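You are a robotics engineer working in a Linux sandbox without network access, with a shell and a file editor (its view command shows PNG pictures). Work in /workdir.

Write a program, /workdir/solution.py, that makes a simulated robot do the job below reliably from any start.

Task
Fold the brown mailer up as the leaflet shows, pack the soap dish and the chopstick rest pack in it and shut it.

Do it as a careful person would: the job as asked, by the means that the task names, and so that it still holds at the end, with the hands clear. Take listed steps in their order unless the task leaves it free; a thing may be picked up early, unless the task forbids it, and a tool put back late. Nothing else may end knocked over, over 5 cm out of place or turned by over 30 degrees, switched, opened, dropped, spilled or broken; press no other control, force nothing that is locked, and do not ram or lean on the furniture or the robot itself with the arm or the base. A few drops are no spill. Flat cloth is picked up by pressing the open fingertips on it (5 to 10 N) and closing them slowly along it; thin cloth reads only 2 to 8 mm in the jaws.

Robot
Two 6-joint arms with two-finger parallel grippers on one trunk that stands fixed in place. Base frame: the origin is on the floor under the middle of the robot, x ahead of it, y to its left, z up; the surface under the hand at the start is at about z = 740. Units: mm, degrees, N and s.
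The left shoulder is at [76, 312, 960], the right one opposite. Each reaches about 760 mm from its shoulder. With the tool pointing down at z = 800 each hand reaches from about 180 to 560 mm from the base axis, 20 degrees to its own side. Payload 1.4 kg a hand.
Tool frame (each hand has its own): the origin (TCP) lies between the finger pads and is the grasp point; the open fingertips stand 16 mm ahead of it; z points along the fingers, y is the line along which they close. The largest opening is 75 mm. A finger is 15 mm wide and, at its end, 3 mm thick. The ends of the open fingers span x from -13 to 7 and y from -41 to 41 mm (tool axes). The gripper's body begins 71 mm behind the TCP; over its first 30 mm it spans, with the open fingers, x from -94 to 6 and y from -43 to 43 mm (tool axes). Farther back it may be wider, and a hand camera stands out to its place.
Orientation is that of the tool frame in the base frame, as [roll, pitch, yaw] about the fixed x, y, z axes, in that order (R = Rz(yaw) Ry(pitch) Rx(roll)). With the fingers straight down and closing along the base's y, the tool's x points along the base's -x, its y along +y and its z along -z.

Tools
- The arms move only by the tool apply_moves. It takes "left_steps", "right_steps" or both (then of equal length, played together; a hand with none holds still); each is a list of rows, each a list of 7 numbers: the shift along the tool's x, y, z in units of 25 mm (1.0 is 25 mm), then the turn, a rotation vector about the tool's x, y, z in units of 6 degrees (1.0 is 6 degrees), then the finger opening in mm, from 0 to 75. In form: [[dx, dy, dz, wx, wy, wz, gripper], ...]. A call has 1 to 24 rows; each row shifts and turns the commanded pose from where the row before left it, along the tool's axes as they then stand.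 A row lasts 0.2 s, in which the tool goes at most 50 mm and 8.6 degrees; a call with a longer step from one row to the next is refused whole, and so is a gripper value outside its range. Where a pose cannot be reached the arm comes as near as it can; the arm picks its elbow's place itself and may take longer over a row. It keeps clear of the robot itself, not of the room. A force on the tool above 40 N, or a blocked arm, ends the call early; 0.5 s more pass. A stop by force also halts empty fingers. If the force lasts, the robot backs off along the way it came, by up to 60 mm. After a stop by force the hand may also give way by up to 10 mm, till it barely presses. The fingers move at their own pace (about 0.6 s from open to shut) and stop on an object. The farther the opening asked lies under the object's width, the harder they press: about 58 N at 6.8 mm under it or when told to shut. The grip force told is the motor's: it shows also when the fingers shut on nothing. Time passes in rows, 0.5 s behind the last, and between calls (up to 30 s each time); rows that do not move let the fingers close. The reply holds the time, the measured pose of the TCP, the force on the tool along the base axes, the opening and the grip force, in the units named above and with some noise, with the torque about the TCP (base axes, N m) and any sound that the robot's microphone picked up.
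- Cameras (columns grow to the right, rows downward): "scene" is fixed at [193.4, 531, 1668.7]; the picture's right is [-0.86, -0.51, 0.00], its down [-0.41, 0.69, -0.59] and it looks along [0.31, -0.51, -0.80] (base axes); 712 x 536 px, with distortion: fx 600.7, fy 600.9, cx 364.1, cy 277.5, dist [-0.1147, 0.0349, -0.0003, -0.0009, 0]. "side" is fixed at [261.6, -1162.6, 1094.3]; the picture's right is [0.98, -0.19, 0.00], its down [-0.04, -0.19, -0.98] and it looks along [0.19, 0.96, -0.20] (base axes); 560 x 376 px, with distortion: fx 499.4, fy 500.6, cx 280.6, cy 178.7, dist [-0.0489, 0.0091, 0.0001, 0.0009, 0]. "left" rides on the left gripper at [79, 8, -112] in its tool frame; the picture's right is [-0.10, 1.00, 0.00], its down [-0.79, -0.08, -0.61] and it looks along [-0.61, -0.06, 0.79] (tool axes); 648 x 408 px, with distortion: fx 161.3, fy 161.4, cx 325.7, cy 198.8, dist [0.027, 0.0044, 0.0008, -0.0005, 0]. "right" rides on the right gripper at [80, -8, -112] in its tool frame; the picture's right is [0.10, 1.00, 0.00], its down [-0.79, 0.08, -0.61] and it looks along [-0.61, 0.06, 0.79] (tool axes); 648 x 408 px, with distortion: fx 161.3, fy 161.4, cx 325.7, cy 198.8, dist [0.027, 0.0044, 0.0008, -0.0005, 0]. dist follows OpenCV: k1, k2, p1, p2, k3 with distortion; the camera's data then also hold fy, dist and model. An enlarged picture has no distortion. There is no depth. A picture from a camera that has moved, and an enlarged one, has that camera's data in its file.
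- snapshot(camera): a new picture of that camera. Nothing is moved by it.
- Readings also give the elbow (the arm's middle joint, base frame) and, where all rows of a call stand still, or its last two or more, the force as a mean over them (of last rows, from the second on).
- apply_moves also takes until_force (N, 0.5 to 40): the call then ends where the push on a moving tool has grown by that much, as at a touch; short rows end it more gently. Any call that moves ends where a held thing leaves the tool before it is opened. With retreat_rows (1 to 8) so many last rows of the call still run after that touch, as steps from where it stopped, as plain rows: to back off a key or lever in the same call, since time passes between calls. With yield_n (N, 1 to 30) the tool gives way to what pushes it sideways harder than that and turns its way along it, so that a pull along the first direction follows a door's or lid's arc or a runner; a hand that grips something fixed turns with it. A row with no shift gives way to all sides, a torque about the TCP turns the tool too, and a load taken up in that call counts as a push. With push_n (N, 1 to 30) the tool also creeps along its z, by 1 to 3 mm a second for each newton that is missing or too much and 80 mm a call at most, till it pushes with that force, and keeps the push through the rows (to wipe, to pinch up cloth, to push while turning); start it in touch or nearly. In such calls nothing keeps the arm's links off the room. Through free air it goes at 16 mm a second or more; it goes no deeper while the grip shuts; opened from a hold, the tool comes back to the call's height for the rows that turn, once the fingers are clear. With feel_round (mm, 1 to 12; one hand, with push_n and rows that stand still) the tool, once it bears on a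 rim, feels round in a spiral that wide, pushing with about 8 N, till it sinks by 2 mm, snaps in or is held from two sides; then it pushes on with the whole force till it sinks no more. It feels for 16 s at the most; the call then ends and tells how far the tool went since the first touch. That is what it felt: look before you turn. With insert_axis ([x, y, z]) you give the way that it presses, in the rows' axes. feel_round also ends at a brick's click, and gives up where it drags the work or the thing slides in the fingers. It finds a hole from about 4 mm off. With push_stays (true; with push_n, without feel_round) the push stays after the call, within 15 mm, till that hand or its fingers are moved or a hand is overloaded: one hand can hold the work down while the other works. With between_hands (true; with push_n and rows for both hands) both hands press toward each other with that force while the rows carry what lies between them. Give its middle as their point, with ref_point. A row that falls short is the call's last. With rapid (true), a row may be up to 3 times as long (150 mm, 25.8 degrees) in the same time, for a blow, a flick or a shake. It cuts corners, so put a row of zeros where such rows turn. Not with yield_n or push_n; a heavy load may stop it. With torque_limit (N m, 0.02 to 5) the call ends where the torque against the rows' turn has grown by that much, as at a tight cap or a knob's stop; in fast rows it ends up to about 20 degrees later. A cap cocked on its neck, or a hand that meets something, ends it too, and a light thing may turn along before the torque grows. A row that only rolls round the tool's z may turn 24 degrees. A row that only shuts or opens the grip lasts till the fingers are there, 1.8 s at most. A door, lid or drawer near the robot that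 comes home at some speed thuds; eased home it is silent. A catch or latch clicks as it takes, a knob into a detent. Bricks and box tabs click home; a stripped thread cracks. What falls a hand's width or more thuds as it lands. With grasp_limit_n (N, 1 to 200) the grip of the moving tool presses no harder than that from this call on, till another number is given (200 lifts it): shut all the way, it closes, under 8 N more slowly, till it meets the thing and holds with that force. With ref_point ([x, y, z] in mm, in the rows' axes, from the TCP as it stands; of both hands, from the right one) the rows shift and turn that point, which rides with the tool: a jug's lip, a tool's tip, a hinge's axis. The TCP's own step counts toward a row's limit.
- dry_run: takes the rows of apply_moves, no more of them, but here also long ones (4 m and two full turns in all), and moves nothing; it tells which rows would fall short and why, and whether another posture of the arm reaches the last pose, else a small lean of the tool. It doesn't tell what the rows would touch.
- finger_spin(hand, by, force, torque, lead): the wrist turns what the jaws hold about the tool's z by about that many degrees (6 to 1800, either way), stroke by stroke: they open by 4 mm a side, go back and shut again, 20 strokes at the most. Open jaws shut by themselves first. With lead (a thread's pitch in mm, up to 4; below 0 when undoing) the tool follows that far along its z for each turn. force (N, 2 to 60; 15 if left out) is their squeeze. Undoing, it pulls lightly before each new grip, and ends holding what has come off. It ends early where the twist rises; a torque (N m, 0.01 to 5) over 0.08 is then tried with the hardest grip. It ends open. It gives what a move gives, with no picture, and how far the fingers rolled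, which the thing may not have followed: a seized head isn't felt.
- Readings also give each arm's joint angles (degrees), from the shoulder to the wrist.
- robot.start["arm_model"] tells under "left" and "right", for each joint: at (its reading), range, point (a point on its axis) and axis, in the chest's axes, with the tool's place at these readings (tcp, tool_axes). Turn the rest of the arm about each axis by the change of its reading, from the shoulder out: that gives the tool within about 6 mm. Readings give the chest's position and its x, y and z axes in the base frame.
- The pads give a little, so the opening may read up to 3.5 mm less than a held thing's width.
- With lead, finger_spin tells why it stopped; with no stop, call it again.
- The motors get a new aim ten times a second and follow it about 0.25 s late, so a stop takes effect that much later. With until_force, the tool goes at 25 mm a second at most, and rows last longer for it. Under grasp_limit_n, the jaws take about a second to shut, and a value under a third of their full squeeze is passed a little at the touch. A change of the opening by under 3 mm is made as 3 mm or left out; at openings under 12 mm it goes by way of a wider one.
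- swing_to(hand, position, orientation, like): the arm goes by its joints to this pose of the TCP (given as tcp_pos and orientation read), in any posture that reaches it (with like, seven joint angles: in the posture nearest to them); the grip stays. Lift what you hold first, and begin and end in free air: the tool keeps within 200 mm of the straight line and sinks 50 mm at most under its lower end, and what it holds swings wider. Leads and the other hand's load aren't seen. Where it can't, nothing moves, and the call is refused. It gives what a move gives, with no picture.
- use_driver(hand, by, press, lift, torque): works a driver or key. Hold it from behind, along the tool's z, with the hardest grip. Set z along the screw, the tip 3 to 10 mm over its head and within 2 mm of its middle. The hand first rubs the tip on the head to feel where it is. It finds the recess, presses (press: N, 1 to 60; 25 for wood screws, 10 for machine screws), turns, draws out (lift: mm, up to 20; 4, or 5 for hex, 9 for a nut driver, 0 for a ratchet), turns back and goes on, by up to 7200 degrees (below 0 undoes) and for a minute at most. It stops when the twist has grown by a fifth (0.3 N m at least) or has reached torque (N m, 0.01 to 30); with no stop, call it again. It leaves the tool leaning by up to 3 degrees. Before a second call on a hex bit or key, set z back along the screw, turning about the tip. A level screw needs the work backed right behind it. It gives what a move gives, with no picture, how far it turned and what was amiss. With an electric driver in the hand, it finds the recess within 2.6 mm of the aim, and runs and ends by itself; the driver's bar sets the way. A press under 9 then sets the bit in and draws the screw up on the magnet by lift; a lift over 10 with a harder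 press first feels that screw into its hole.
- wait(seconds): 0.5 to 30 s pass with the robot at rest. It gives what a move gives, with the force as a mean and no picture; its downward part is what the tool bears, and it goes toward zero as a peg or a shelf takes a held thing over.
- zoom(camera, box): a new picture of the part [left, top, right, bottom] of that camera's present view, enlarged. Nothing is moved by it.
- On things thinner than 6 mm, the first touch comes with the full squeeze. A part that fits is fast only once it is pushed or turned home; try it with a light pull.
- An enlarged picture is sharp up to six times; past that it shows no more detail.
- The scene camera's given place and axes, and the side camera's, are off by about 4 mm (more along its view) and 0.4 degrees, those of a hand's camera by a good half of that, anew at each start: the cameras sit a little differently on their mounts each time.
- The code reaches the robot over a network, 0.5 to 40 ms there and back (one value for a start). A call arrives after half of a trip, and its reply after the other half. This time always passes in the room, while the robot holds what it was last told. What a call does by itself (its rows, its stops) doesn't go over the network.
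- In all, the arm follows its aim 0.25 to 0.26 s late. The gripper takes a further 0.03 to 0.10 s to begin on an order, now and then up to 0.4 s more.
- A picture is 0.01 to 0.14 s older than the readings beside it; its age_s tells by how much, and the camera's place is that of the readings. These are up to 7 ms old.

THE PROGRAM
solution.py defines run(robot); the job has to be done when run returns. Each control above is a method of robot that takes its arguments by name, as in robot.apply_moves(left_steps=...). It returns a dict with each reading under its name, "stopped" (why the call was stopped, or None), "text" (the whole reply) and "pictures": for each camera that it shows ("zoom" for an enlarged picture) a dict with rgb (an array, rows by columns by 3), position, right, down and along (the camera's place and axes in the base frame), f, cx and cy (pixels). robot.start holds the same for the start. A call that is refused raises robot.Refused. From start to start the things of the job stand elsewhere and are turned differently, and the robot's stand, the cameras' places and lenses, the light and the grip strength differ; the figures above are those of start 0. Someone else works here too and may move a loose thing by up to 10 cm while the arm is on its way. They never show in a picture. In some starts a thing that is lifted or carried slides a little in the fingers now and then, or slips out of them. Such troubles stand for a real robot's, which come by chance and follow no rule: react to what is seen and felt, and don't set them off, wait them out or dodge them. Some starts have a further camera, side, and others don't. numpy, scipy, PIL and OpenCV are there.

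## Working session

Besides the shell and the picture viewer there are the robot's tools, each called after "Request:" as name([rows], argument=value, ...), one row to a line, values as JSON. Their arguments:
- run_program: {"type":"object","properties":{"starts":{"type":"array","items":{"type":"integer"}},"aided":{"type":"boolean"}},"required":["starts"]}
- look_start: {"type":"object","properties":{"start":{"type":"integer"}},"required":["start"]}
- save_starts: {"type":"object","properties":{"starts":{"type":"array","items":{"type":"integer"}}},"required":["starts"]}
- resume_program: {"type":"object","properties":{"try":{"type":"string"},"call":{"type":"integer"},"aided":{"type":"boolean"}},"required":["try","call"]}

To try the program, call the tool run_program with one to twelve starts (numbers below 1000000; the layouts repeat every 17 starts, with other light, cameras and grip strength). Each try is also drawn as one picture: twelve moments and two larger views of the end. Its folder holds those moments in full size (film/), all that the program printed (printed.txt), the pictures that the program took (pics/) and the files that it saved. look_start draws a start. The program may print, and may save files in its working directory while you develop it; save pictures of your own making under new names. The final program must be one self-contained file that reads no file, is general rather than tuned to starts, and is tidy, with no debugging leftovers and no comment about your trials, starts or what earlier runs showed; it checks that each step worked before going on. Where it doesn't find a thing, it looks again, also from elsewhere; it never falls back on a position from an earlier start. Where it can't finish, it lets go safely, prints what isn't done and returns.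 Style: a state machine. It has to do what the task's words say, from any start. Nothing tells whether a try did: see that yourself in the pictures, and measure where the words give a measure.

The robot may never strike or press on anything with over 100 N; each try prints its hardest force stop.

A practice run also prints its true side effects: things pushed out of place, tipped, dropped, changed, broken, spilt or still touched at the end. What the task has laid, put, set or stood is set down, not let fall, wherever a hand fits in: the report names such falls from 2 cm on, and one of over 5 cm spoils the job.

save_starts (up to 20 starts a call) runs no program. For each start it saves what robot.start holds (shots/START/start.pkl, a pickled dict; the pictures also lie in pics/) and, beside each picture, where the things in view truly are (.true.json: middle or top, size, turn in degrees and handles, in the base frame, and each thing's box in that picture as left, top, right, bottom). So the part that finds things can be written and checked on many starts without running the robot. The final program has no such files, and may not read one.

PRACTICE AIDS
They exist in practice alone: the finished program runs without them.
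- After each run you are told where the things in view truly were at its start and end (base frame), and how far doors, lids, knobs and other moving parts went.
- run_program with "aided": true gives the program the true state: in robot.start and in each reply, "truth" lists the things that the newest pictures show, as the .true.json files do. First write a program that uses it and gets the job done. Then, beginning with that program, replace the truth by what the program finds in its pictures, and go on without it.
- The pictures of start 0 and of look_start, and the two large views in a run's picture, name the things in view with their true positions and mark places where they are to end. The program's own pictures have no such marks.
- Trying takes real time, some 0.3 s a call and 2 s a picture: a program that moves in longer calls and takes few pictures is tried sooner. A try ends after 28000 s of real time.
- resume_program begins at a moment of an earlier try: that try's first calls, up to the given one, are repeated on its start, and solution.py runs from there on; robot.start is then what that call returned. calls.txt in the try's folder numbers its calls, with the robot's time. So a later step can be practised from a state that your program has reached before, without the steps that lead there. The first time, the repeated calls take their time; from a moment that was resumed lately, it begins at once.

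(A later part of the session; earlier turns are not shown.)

```bash
cd /workdir && wc -l src/*.py && cat src/job.py
```

```text
  137 src/base.py
  142 src/find.py
  339 src/fit.py
  460 src/job.py
  117 src/model.py
  286 src/rig.py
  315 src/work.py
 1796 total


LID_STATES = [dict(lid=88, tuck=91), dict(lid=70, tuck=100), dict(lid=40, tuck=58)]    # shut, ajar, sprung open


class Job(Worker):
    """The states of the job. Each does a step, checks it and names the state that follows."""

    locked = ""       # the tags of the side walls that are home
    packed = False

    def survey(self):
        """Find the blank and the table's margins, and calibrate the arms and cameras on the blank."""
        self.park(*self.arms)
        views = [self.rig.view(camera) for camera in ("scene", *HANDS)]
        blank = find_blank(views)
        for view in views:
            learn_card(view, blank)
        blank = fit_mailer(views, blank, FLAT, {}, (24, 18, 14, 10, 7, 5, 4, 3, 3))
        middle, sightings = apply(blank.pose @ CENTRE, np.zeros(3)), []
        for dx, dy, z, lean, roll, sway in ((0, 170, 110, 0, 0, 0), (-60, 110, 50, 25, -45, 10), (0, 140, 60, 15, 60, 0),
                                            (30, 150, 40, 20, 10, 40), (-40, 130, 60, 10, 100, 0), (0, 260, 100, 10, 20, 0)):
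            centre = vec(np.clip(middle[0], 350, 440) + dx, np.clip(middle[1], -50, 50), TABLE + z)
            self.rig.move({arm: [Aim(frame(attitude(arm.side * 25, lean, arm.side * roll, arm.side * sway),
                                           centre - arm.side * dy * Y), 0)] for arm in self.arms}, FULL)
            sightings += [(self.rig.view(arm.hand), arm.q) for arm in self.arms]
        sightings += [(self.rig.view(name, np.vstack(blank.hulls())), None) for name in self.rig.fixed]
        good = []
        for view, q in sightings:
            learn_card(view, blank)
            if fit_mailer([view], blank, [1e-3] * 6, {}, (24, 24, 18, 14, 10, 10, 7, 5, 4, 3, 3)).quality > 0.65:
                good.append((view, q))
        names = [view.name for view, _ in good]
        if min(names.count(hand) for hand in HANDS) < 4 or "scene" not in names:
            raise Trouble("the blank is not to be seen well")
        self.mailer = Mailer(self.rig.calibrate(good, blank.pose))
        self.edge, self.far = find_margins(self.rig.view("scene"), self.mailer)
        return "clear_table"

    def clear_table(self):
        """Put the items aside, out of the blank's way."""
        def ways(arm, item):
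            spot = (max(self.edge + 80, 380), math.copysign(465, item[1, 3]), TABLE)
            across = rot(Z, arm.bearing(item[:3, 3])[0]) @ Y
            for yaw, way, lean in itertools.product(range(0, 360, 30), (0, 180), range(-15, 41, 5)):
                R = rot(across, -lean) @ attitude(yaw_of(item) + way)
                take = frame(R, item[:3, 3] + Z * (4 + 30 * abs(R[2, 1])))
                put = frame(rot(Z, yaw), spot) @ inv(item) @ take
                if abs(wrap(yaw - yaw_of(item))) < 120:
                    yield abs(lean) + 120 * abs(R[2, 1]) + abs(sin(yaw)), [take, shifted(take, 25 * Z), shifted(put, 25 * Z), put]

        for name in ITEMS:
            place = self.locate(name)[:3, 3]
            if abs(place[1]) < 430 or place[0] > 480:
                self.transfer(name, ways)
                return "clear_table"
        return "place_blank"

    def place_blank(self):
        """Drag the blank until it lies crosswise, with its lid to one side."""
        side = 1 if abs(self.mailer.yaw) > 90 else -1
        self.lid_arm, self.front_arm = (self.right, self.left)[::side]
        goal = frame(rot(Z, 90 + 90 * side), (np.clip(self.far - 285, 365, 400), 40 * side, TABLE))
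        miss = inv(goal) @ self.mailer.pose
        if np.linalg.norm(miss[:2, 3]) < 18 and abs(yaw_of(miss)) < 6:
            return "lift_edges"
        self.slide(goal)
        return "place_blank"

    def lift_edges(self):
        """Bend the tuck flap and the front wall up far enough for a finger to get under them."""
        if self.mailer.angles["tuck"] < 22:
            self.park(self.front_arm)
            self.lever(self.lid_arm, "tuck", 54.2, 0, 50)
        elif self.mailer.angles["front"] < 11:
            self.park(self.lid_arm)
            self.lever(self.front_arm, "front", 60, -30 * np.sign(self.mailer.pose[0, 0]), 48)
        else:
            return "raise_walls"
        return "lift_edges"

    def raise_walls(self):
        """Press the front wall flat, hold the blank down by it and press the back wall flat too, so that both stay upright."""
        def lift(crease, lean, way):
            def aim(angle, radius, moment):
                R = crease.hand(np.interp(angle, (90, 145), (-58, -35)), lean, way)
                return Aim(frame(R, crease.at(angle, radius, 3 * (angle > 60))), 0, moment / radius * crease.ray(angle + 90), pace=15)

            tuck = self.mailer.angles["tuck"]
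            under = 176 + max(54 * cos(tuck) - (54 * sin(tuck) - 8.5) / 1.28, 10)
            first = aim(1.3, under + 25, 0)
            return [Aim(shifted(first.pose, 30 * Z), 0), first, aim(1.3, under, 0), aim(8, under - 8, 100),
                    *(aim(a, min(under - 14, 196), 250) for a in range(16, 61, 11)),
                    *(aim(a, r, 280) for a, r in ((66, 170), (70, 130), (75, 90), (82, 60))),
                    *(aim(a, 46, np.interp(a, (90, 135, 160), (250, 380, 1000))) for a in range(90, 171, 8))]

        def plan():
            return {back: self.pin(back, "back", 48, -along, -40, 22),
                    front: self.scoop(front, "front", along, self.mailer.point("front", along, -117.5), 138, 420)}

        def lean_on(arm, angle, force, tilt):
            crease = creases[arm]
            return Aim(frame(rot(crease.axis, tilt) @ axes[arm], crease.at(angle, 46, 4) + 2.5 * crease.out), 0,
                       -force * (Z + 0.18 * crease.out), pace=8)

        front, back, along = self.front_arm, self.lid_arm, -33 * np.sign(self.mailer.pose[0, 0])
        paths = self.approach(plan)
        creases = {front: Crease(self.mailer, "front", along), back: Crease(self.mailer, "back", -along)}
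        lifting = self.easiest(back, lift, creases[back])
        axes = {front: paths[front][-6].pose[:3, :3], back: lifting[-1].pose[:3, :3]}
        self.rig.move({back: paths[back], front: paths[front][:2]})
        self.rig.settle(front)
        self.rig.move({front: paths[front][2:-5] + [lean_on(front, 140, 16, -20)]})
        self.rig.move({back: paths[back][1::-1]})
        self.rig.move({back: back.route(lifting[0].pose, 0, 60) + lifting[1:2]})
        self.rig.move({front: [lean_on(front, 155, 20, -20), lean_on(front, 170, 22, -20)]})
        self.rig.settle(back)
        self.rig.move({back: lifting[2:]})
        self.rig.robot.wait(seconds=10)
        self.rig.move({back: [lean_on(back, 160, 19, -20)]})
        self.rig.move({front: [lean_on(front, 160, 14, 10)] * 10})
        self.rig.move({front: [lean_on(front, 160, 14, -20)]})
        for arm in (back, front):
            away = frame(rot(creases[arm].axis, -20) @ axes[arm], creases[arm].at(30, 110))
            self.rig.move({arm: [*(lean_on(arm, a, (a - 90) / 8, -20) for a in (150, 130, 110, 90)), Aim(away, pace=15)]})
        ears = [name for name in CREASES if "ear" in name]
        self.look(dict(front=90, back=90, lid=-25, **dict.fromkeys(ears, -25)),
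                  front=10, back=10, lid=10, tuck=8, **dict.fromkeys(ears, 12))
        return "turn_box"

    def turn_box(self):
        """Turn the mailer's front to the robot, so that each hand has one side of it."""
        self.carry(frame(rot(Z, -90), (415, 0, TABLE)))
        return "lift_side" if len(self.locked) < 2 else "fold_wings" if self.packed else "pack"

    @property
    def side(self):
        """The side of the mailer that is folded next: its tag, the hand on that side and the other hand."""
        return ("L", self.left, self.right) if self.locked else ("R", self.right, self.left)

    def side_edge(self, tag):
        return self.mailer.point("inner" + tag, 223.3 if tag == "R" else -223.3, 0)

    def pin_beside(self, holder, tag):
        return self.pin(holder, "outer" + tag, 128, -4, 22, 11, (20,))

    def lift_side(self):
        """Lever the edge of the side wall off the table."""
< truncated lines 197-248 >
...er, knee in outcomes), front=4, back=4,
                  **{"outer" + tag: 7, "inner" + tag: 7, "front_ear" + tag: 5, "back_ear" + tag: 5})

    def raise_side(self):
        """Fold the side wall up against the ears, and bend its knee."""
        tag, pusher, holder = self.side
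        outer, knee = self.mailer.angles["outer" + tag], self.mailer.knee(tag)
        if outer < 25:
            self.hold_and_push(holder, pusher, lambda: (
                self.pin_beside(holder, tag), self.scoop(pusher, "outer" + tag, -4, self.side_edge(tag), 100, 400, (15,))))
            self.look_at_side((42, knee), (outer, knee))
        elif knee < 45:
            self.hold_and_push(holder, pusher, lambda: (self.pin_beside(holder, tag), self.roll(pusher, tag, False)))
            self.look_at_side((48, 62), (outer, knee))
        else:
            return "roll_side"
        return "raise_side"

    def roll(self, arm, tag, home):
        """A path on which one finger bends a side wall's knee; to roll it home, the jaws then go down over the wall."""
        def path(crease, lean, way):
            def aim(outer, knee, radius, force, behind=0.0):
                angle = outer + knee
                point = (crease.at(outer, 60) + 6.7 * crease.ray(outer + min(0.65 * knee, 90)) + radius * crease.ray(angle)
                         - (behind + np.interp(angle, (150, 190), (4.5, 1.5))) * crease.ray(angle + 90))
                R = crease.hand(np.interp(angle, (100, 190), (-25, 0) if home else (-55, -25)), lean, way)
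                return Aim(pad_at(R, point, 38 * home, crease.out), 38 * home, -force * Z - min(force, 1) * crease.out, pace=7)

            outer, knee = self.mailer.angles["outer" + tag], min(self.mailer.knee(tag), 110)
            radius = 8 if home else 20
            first = aim(outer, knee, radius, 0, 18)
            aims = [Aim(shifted(first.pose, 30 * crease.out), first.grip), first,
                    *(aim(a, knee, radius, 1) for a in np.linspace(outer, 90, 6))]
            if home:
                return [*aims, *[aim(90, 110, 8, 16)] * 5, aim(90, 140, 14, 10), aim(90, 148, 30, 5),
                        *[aim(90, 152, 59, 2)] * 3]
            return [*aims, *(aim(92, k, 20, k / 20) for k in np.linspace(knee, 115, 24)), aim(90, 85, 20, 2),
                    aim(65, 70, 20, 0), aim(40, 55, 20, 0, 20)]

        return self.easiest(arm, path, Crease(self.mailer, "outer" + tag, -4), (22,))

    def roll_side(self):
        """Roll the inner wall over the ears, squeeze its foot past the slots and ease it back until the tabs click in."""
        def squeeze():
            wide = pusher.aim
            shut = shifted(wide.pose, (wide.grip - 12) / 2 * Crease(self.mailer, "outer" + tag).out)
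            for ease in (0.4, 0.7, 0.2, 0.4):
                self.rig.move({pusher: [Aim(shut, 0)] * 6})
                if pusher.width < 10:
                    self.rig.move({pusher: [Aim(shut, pusher.width + ease, -3 * Z)] * 10})
                if "click" in self.rig.heard:
                    break
                self.rig.move({pusher: [Aim(shut, pusher.width + 4)] * 2})
            self.rig.move({pusher: [*[Aim(shut, 26)] * 4, Aim(shifted(shut, -85 * shut[:3, 2]), pace=15)]})

        tag, pusher, holder = self.side
        if "outer" + tag in self.fast:
            return "seat_side"
        self.rig.heard = ""
        self.hold_and_push(holder, pusher, lambda: (self.pin_beside(holder, tag), self.roll(pusher, tag, True)), squeeze)
        if "click" not in self.rig.heard:
            self.look_at_side((90, 180), (50, 102))
            return "square_walls" if self.mailer.angles["outer" + tag] < 70 else "roll_side"
        self.fast.update({name + tag: 90.0 for name in ("outer", "top", "inner", "front_ear", "back_ear")})
        return "seat_side"

    def press_side(self, arm, tag, force, tilt):
        """A path on which closed fingers press on top of a double side wall."""
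        def path(crease, lean, way):
            top = frame(crease.hand(tilt, lean, way), crease.at(90, 64, -4.5))
            return [Aim(shifted(top, -25 * top[:3, 2]), 0), Aim(shifted(top, 6 * Z)), *[Aim(top, force=-force * Z, pace=4)] * 6]

        return self.easiest(arm, path, Crease(self.mailer, "outer" + tag, -4), (10,))

    def seat_side(self):
        """Press the double wall down until its tabs are home."""
        tag, arm, other = self.side
        self.park(other)
        aims = self.approach(lambda: {arm: self.press_side(arm, tag, 25, 0)})[arm]
        self.rig.move({arm: aims[:2]})
        self.rig.settle(arm)
        self.rig.move({arm: 2 * aims[2:] + [Aim(aims[-1].pose), aims[0]]})
        self.look()
        self.locked += tag
        return "lift_side" if len(self.locked) < 2 else "pack"

    def pack(self):
        """Set the items down side by side in the mailer, clear of where the wings and the tuck flap go."""
        def ways(arm, item):
            slot = self.mailer.pose @ frame(rot(Z, 90), (middle, 0, CARD))
            hold = frame(attitude(0, 24), (-4, 0, 5))
            for way in (0, 180):
                take, put = item @ frame(rot(Z, way)) @ hold, slot @ hold
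                near = blend(take, put, max(0.0, 1 - 150 / np.linalg.norm((put - take)[:3, 3])))
                low = [] if np.allclose(near, take) else [shifted(take, 25 * Z), shifted(near, 25 * Z)]
                yield abs(yaw_of(take @ inv(put))) / 10, [take, *low, shifted(near, 85 * Z), shifted(put, 85 * Z), shifted(put, 6 * slot[:3, 0])]

        def packed(place, size):
            u, v, _ = apply(place, BLOCK * size).T
            return np.abs(u).max() < 78 and abs(u.mean()) > 20 and -47 < v.min() and v.max() < 65

        places = {name: inv(self.mailer.pose) @ self.locate(name) for name in ITEMS}
        for name, other in itertools.permutations(sorted(ITEMS, key=lambda name: np.linalg.norm(places[name][:2, 3]))):
            if not packed(places[name], ITEMS[name][0]):
                own, beside = places[name][0, 3], places[other][0, 3]
                inside = panel_at(places[other][:2, 3]) == 0
                middle = -math.copysign(np.clip(66 - abs(beside), 33, 44), beside) if inside else math.copysign(33, own)
                arm = self.transfer(name, ways)
                self.hover(arm, apply(self.mailer.pose, (55 * arm.side, -15, 120)))
                self.look()
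                return "pack"
        self.packed = True
        return "fold_wings"

    def at_tuck(self, arm, lid, tuck, press=0.0, bend=0.0, close=0.0):
        """An aim that holds the tuck flap at these angles, pressing along the lid and with these moments on flap and lid."""
        fold, tilt = Crease(self.mailer.copy(lid=lid), "tuck", 15 * arm.side), np.clip(lid + tuck, 20, 82)
        R = Crease(self.mailer, "back").hand(tilt, 24, -arm.side)
        force = (close - bend) / LID * fold.up - press * fold.out
        return Aim(frame(R, fold.at(tuck, 37)), 0, force, bend * fold.axis - np.cross(37 * fold.ray(tuck), force), 8)

    def pinch_tuck(self, arm, press):
        """A path on which the jaws take the tuck flap from above; its first two aims, reversed, let go again."""
        lid, tuck = self.mailer.angles["lid"], self.mailer.angles["tuck"]
        hold, bent = self.at_tuck(arm, lid, tuck).pose, max(tuck, 16 - lid)
        return [Aim(shifted(hold, 36 * Crease(self.mailer, "tuck").ray(tuck)), 36), Aim(hold, 36, pace=10),
                *[self.at_tuck(arm, lid, bent)] * 5, self.at_tuck(arm, lid, bent, press, min(8 * (bent - tuck), 190))]

    def fold_wings(self):
        """Push each wing in until it nearly touches the lid, so that it stays square."""
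        def sweep():
            def aim(angle, load):
                R = side.hand(-56, np.interp(angle, (30, 130), (4, 28)), -pusher.side)
                return Aim(frame(R, wing.at(angle, 38, np.interp(angle, (0, 60), (12, 5)))), 0, 3 * load * wing.ray(angle + 90), pace=12)

            side, wing, rest = Crease(self.mailer, "outer" + tag), Crease(self.mailer, name, 176), self.mailer.angles[name]
            first, last = aim(rest - 20, 0), aim(60, 0)
            return [Aim(shifted(first.pose, 45 * side.out + 25 * Z), 0), first, *(aim(a, 1) for a in np.linspace(rest + 10, 160, 12)),
                    *[aim(160, 1)] * 12, aim(130, 0.5), aim(95, 0), last, Aim(shifted(last.pose, 50 * side.out + 25 * Z))]

        for tag, pusher, holder in (("R", self.right, self.left), ("L", self.left, self.right)):
            name = "wing" + tag
            if self.mailer.angles[name] < 84:
                self.park(*self.arms)
                self.hold_and_push(holder, pusher, lambda: (self.pinch_tuck(holder, 7), sweep()))
                self.look({name: 90}, **{name: 20}, lid=5, tuck=5)
                return "fold_wings"
        return "fold_tuck"

    def fold_tuck(self):
        """Bend the tuck flap over, and lead the lid past the upright."""
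        def plan():
            lid, tuck = self.mailer.angles["lid"], self.mailer.angles["tuck"]
            leading = [self.at_tuck(arm, a, 82 - a, 2, 3.7 * (30 - a), min(8 * (a + 22), 190)) for a in range(-15, 31, 15)]
            free = self.at_tuck(arm, 5, 52)
            return {arm: [*self.pinch_tuck(arm, 4),
                          *(self.at_tuck(arm, *angles, 4, 190) for angles in np.linspace((lid, max(tuck + 15, 25 - lid)), (-24, 106), 10)),
                          *[self.at_tuck(arm, -24, 106, 4, 190)] * 5, *leading, free, *[Aim(free.pose, 36)] * 3,
                          Aim(shifted(free.pose, -45 * free.pose[:3, 2]), pace=15)]}

        if self.mailer.angles["tuck"] > 42 and self.mailer.angles["lid"] > -5:
            return "shut_lid"
        arm = self.right
        self.park(self.left)
        self.rig.move(self.approach(plan))
        self.look(dict(lid=5, tuck=50), lid=10, tuck=10)
        return "fold_tuck"

    def astride_fold(self, lid, tuck, rest, gap=0.0, slack=0.0):
        """An aim with one fingertip on the tuck flap and one on the lid; gap and slack take them off these faces."""
        back, hinge, fold = Crease(self.mailer, "back"), Crease(self.mailer, "lid"), Crease(self.mailer.copy(lid=lid), "tuck")
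        near, far = fold.at(tuck, 33, 3 + gap), hinge.at(lid, LID - 35, 3)
        on_tuck = np.clip(4 * (tuck - rest["tuck"]), 0, 185) / 33 * (gap == 0)
        lacking = min(7 * (lid - rest["lid"]), 180) - on_tuck * (33 + LID * cos(tuck))
        closing = fold.ray(tuck) / (LID * sin(tuck)) if slack else hinge.ray(lid + 90) / (LID - 35)
        R = back.hand(max(atan2((far - near)[2], (far - near) @ back.out), 20 - 0.3 * lid), 18, -1)
        width = min(np.linalg.norm(far - near) + slack, 75)
        return Aim(pad_at(R, near, width, back.out), width, on_tuck * fold.ray(tuck + 90) + lacking * closing, pace=6)

    def shut_lid(self):
        """Draw the lid down by its tuck flap, squeeze the flap in between the jaws, and lead it down behind the front wall."""
        def plan():
            rest.update(self.mailer.angles)
            lid, tuck = rest["lid"], rest["tuck"]
            drawn = [*np.linspace((lid, tuck), (lid + 20, tuck + 22), 4), *np.linspace((lid + 24, tuck + 22), (68, tuck + 25), 4)]
            return {holder: self.press_side(holder, "L", 19, -32),
                    pusher: [*(self.astride_fold(lid, tuck, rest, gap, 14) for gap in (26, 8)),
                             *(self.astride_fold(a, t, rest, 0, 14) for a, t in drawn)]}

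        holder, pusher, rest = self.left, self.right, {}
        if self.mailer.angles["lid"] > 66:
            return "press_lid"
        paths = self.approach(plan, 150)
        self.rig.move({arm: path[:2] for arm, path in paths.items()})
        self.rig.settle(*self.arms)
        self.rig.move({arm: path[2:] for arm, path in paths.items()})
        rest["lid"], tuck, lack = 32, rest["tuck"] + 30, 0
        for _ in range(3):
            angles = np.linspace(tuck, np.clip(tuck + lack, 128, 150), 8)
            self.rig.move({pusher: [self.astride_fold(46, angle, rest, 0, 14) for angle in angles]})
            self.look(dict(lid=52, tuck=110), dict(lid=60, tuck=85), dict(lid=40, tuck=58), lid=5, tuck=7)
            tuck, lack = angles[-1], 114 - self.mailer.angles["tuck"]
            if not 7 < lack < 35:
                break
        if lack <= 7:
            down = [self.astride_fold(a, t, rest) for a, t in np.linspace((46, tuck), (75, (tuck + 112) / 2), 6)]
            home = [self.astride_fold(a, t, rest, 1) for a, t in ((77, 90), (80, 45), (84, 10), (90, -8))]
            self.rig.move({pusher: [down[0], *down, *home, *[Aim(home[-1].pose, force=-7 * Z)] * 3]})
        free = shifted(pusher.aim.pose, 5 * Z)
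        self.rig.move({pusher: [Aim(free), *[Aim(free, 75)] * 2, Aim(shifted(free, 125 * Z - 45 * self.mailer.pose[:3, 1]), pace=15)]})
        self.rig.move({holder: paths[holder][1::-1]})
        self.look(*LID_STATES, lid=6, tuck=5)
        return "fold_tuck"

    def press_lid(self):
        """Press the lid home if it still stands proud."""
        def press(crease, lean, way):
            hinge = Crease(self.mailer, "lid")
            above, home = (frame(crease.hand(0, lean, way), hinge.at(a, 90, 3)) for a in (self.mailer.angles["lid"] - 20, 91))
            return [Aim(above, 0), *[Aim(home, force=-8 * Z, pace=6)] * 8, Aim(above)]

        self.park(*self.arms)
        self.look(*LID_STATES, lid=6, tuck=5)
        if self.mailer.angles["lid"] > 88:
            return None
        if self.mailer.angles["lid"] > 66:
            self.rig.move(self.approach(lambda: {self.right: self.easiest(self.right, press, Crease(self.mailer, "outerR"), (15,))}))
        return "fold_tuck"

    def recover(self):
        """Let go, find the mailer anew, and take the job up where it stands."""
        self.let_go()
        if self.mailer is None:
            return "survey"
        for _ in self.lookouts():
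            with contextlib.suppress(Trouble):
                self.look({}, *LID_STATES * self.packed, **dict.fromkeys(FOLDS, 15))
                break
        else:
            raise Trouble("the mailer is not to be seen")
        if self.mailer.angles["back"] < 45:
            return "clear_table"
        return "fold_tuck" if self.packed and self.mailer.angles["lid"] > 12 else "turn_box"


def run(robot):
    job, state, visits = Job(robot), "survey", collections.Counter()
    while state and visits[state] < (8 if state == "recover" else 20):
        visits[state] += 1
        try:
            state = getattr(job, state)()
        except (Trouble, robot.Refused) as trouble:
            print(f"{state}: {trouble}")
            state = "recover"
    if state is None:
        print("The mailer is folded, packed and shut.")
        return
    with contextlib.suppress(Trouble, robot.Refused):
        job.let_go()
    steps = ("folding the mailer", "packing the items", "shutting the lid")
    print("Not done: " + ", ".join(steps[(len(job.locked) == 2) + job.packed:]))
```

```bash
cd /workdir && sed -n 133,192p src/job.py
```

```text
        self.carry(frame(rot(Z, -90), (415, 0, TABLE)))
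        return "lift_side" if len(self.locked) < 2 else "fold_wings" if self.packed else "pack"

    @property
    def side(self):
        """The side of the mailer that is folded next: its tag, the hand on that side and the other hand."""
        return ("L", self.left, self.right) if self.locked else ("R", self.right, self.left)

    def side_edge(self, tag):
        return self.mailer.point("inner" + tag, 223.3 if tag == "R" else -223.3, 0)

    def pin_beside(self, holder, tag):
        return self.pin(holder, "outer" + tag, 128, -4, 22, 11, (20,))

    def lift_side(self):
        """Lever the edge of the side wall off the table."""
        tag, arm, other = self.side
        if self.side_edge(tag)[2] > TABLE + 9 or self.mailer.angles["outer" + tag] > 25:
            return "fold_ears"
        self.park(other)
        self.lever(arm, "inner" + tag, 65, -2, 42, (26,))
        return "lift_side"

    def fold_ears(self):
        """Push each ear in until it nearly touches its wall, so that it stays square."""
        def sweep(side, _, way):
            def aim(angle, load):
                R = side.hand(np.interp(angle, (70, 150), (-46, -60)),
                              np.interp(angle, (30, 110), (2, 8) if wall == "front" else (12, 30)), way)
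                point = ear.at(max(angle, 0), 41, np.interp(angle, (0, 60), (14, 5))) + 53 * (ear.ray(min(angle, 0)) - ear.out)
                return Aim(frame(R, point), 0, 2 * load * ear.ray(angle + 90), pace=12)

            ear, rest = Crease(self.mailer, name, 76 if wall == "back" else -76), self.mailer.angles[name]
            first, last = aim(rest - 20, 0), aim(65, 0)
            return [Aim(shifted(first.pose, 45 * side.out + 25 * Z), 0), first, *(aim(a, 1) for a in np.linspace(rest + 10, 165, 12)),
                    *[aim(165, 1)] * 20, aim(130, 0.5), aim(95, 0), last, Aim(shifted(last.pose, 60 * side.out + 25 * Z))]

        tag, pusher, holder = self.side
        for wall in ("back", "front"):
            name = f"{wall}_ear{tag}"
            if self.mailer.angles[name] < 80 and self.mailer.angles["outer" + tag] < 25:
                self.hold_and_push(holder, pusher, lambda: (
                    self.pin_beside(holder, tag), self.easiest(pusher, sweep, Crease(self.mailer, "outer" + tag), (0,))))
                self.look({name: 93, wall: 83}, **{name: 20, wall: 5})
                return "fold_ears"
        return "square_walls"

    def square_walls(self):
        """Push the front and back walls upright again, so that their ears lie low enough for the side walls."""
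        def push(side, lean, way):
            crease = Crease(self.mailer, wall, 83 if tag == "R" else -83)
            first, last = (frame(side.hand(-63, lean, way), crease.at(a, 33, 7)) for a in (self.mailer.angles[wall] - 28, 94))
            clear = Aim(shifted(first, 65 * side.out + 20 * Z), 0)
            return [clear, Aim(first), *[Aim(last, force=-4 * crease.out, pace=8)] * 6, Aim(first), clear]

        tag, pusher, holder = self.side
        for wall in ("front", "back"):
            if self.mailer.angles[wall] < 86.5:
                self.hold_and_push(holder, pusher, lambda: (
                    self.pin_beside(holder, tag), self.easiest(pusher, push, Crease(self.mailer, "outer" + tag), (12,))))
```

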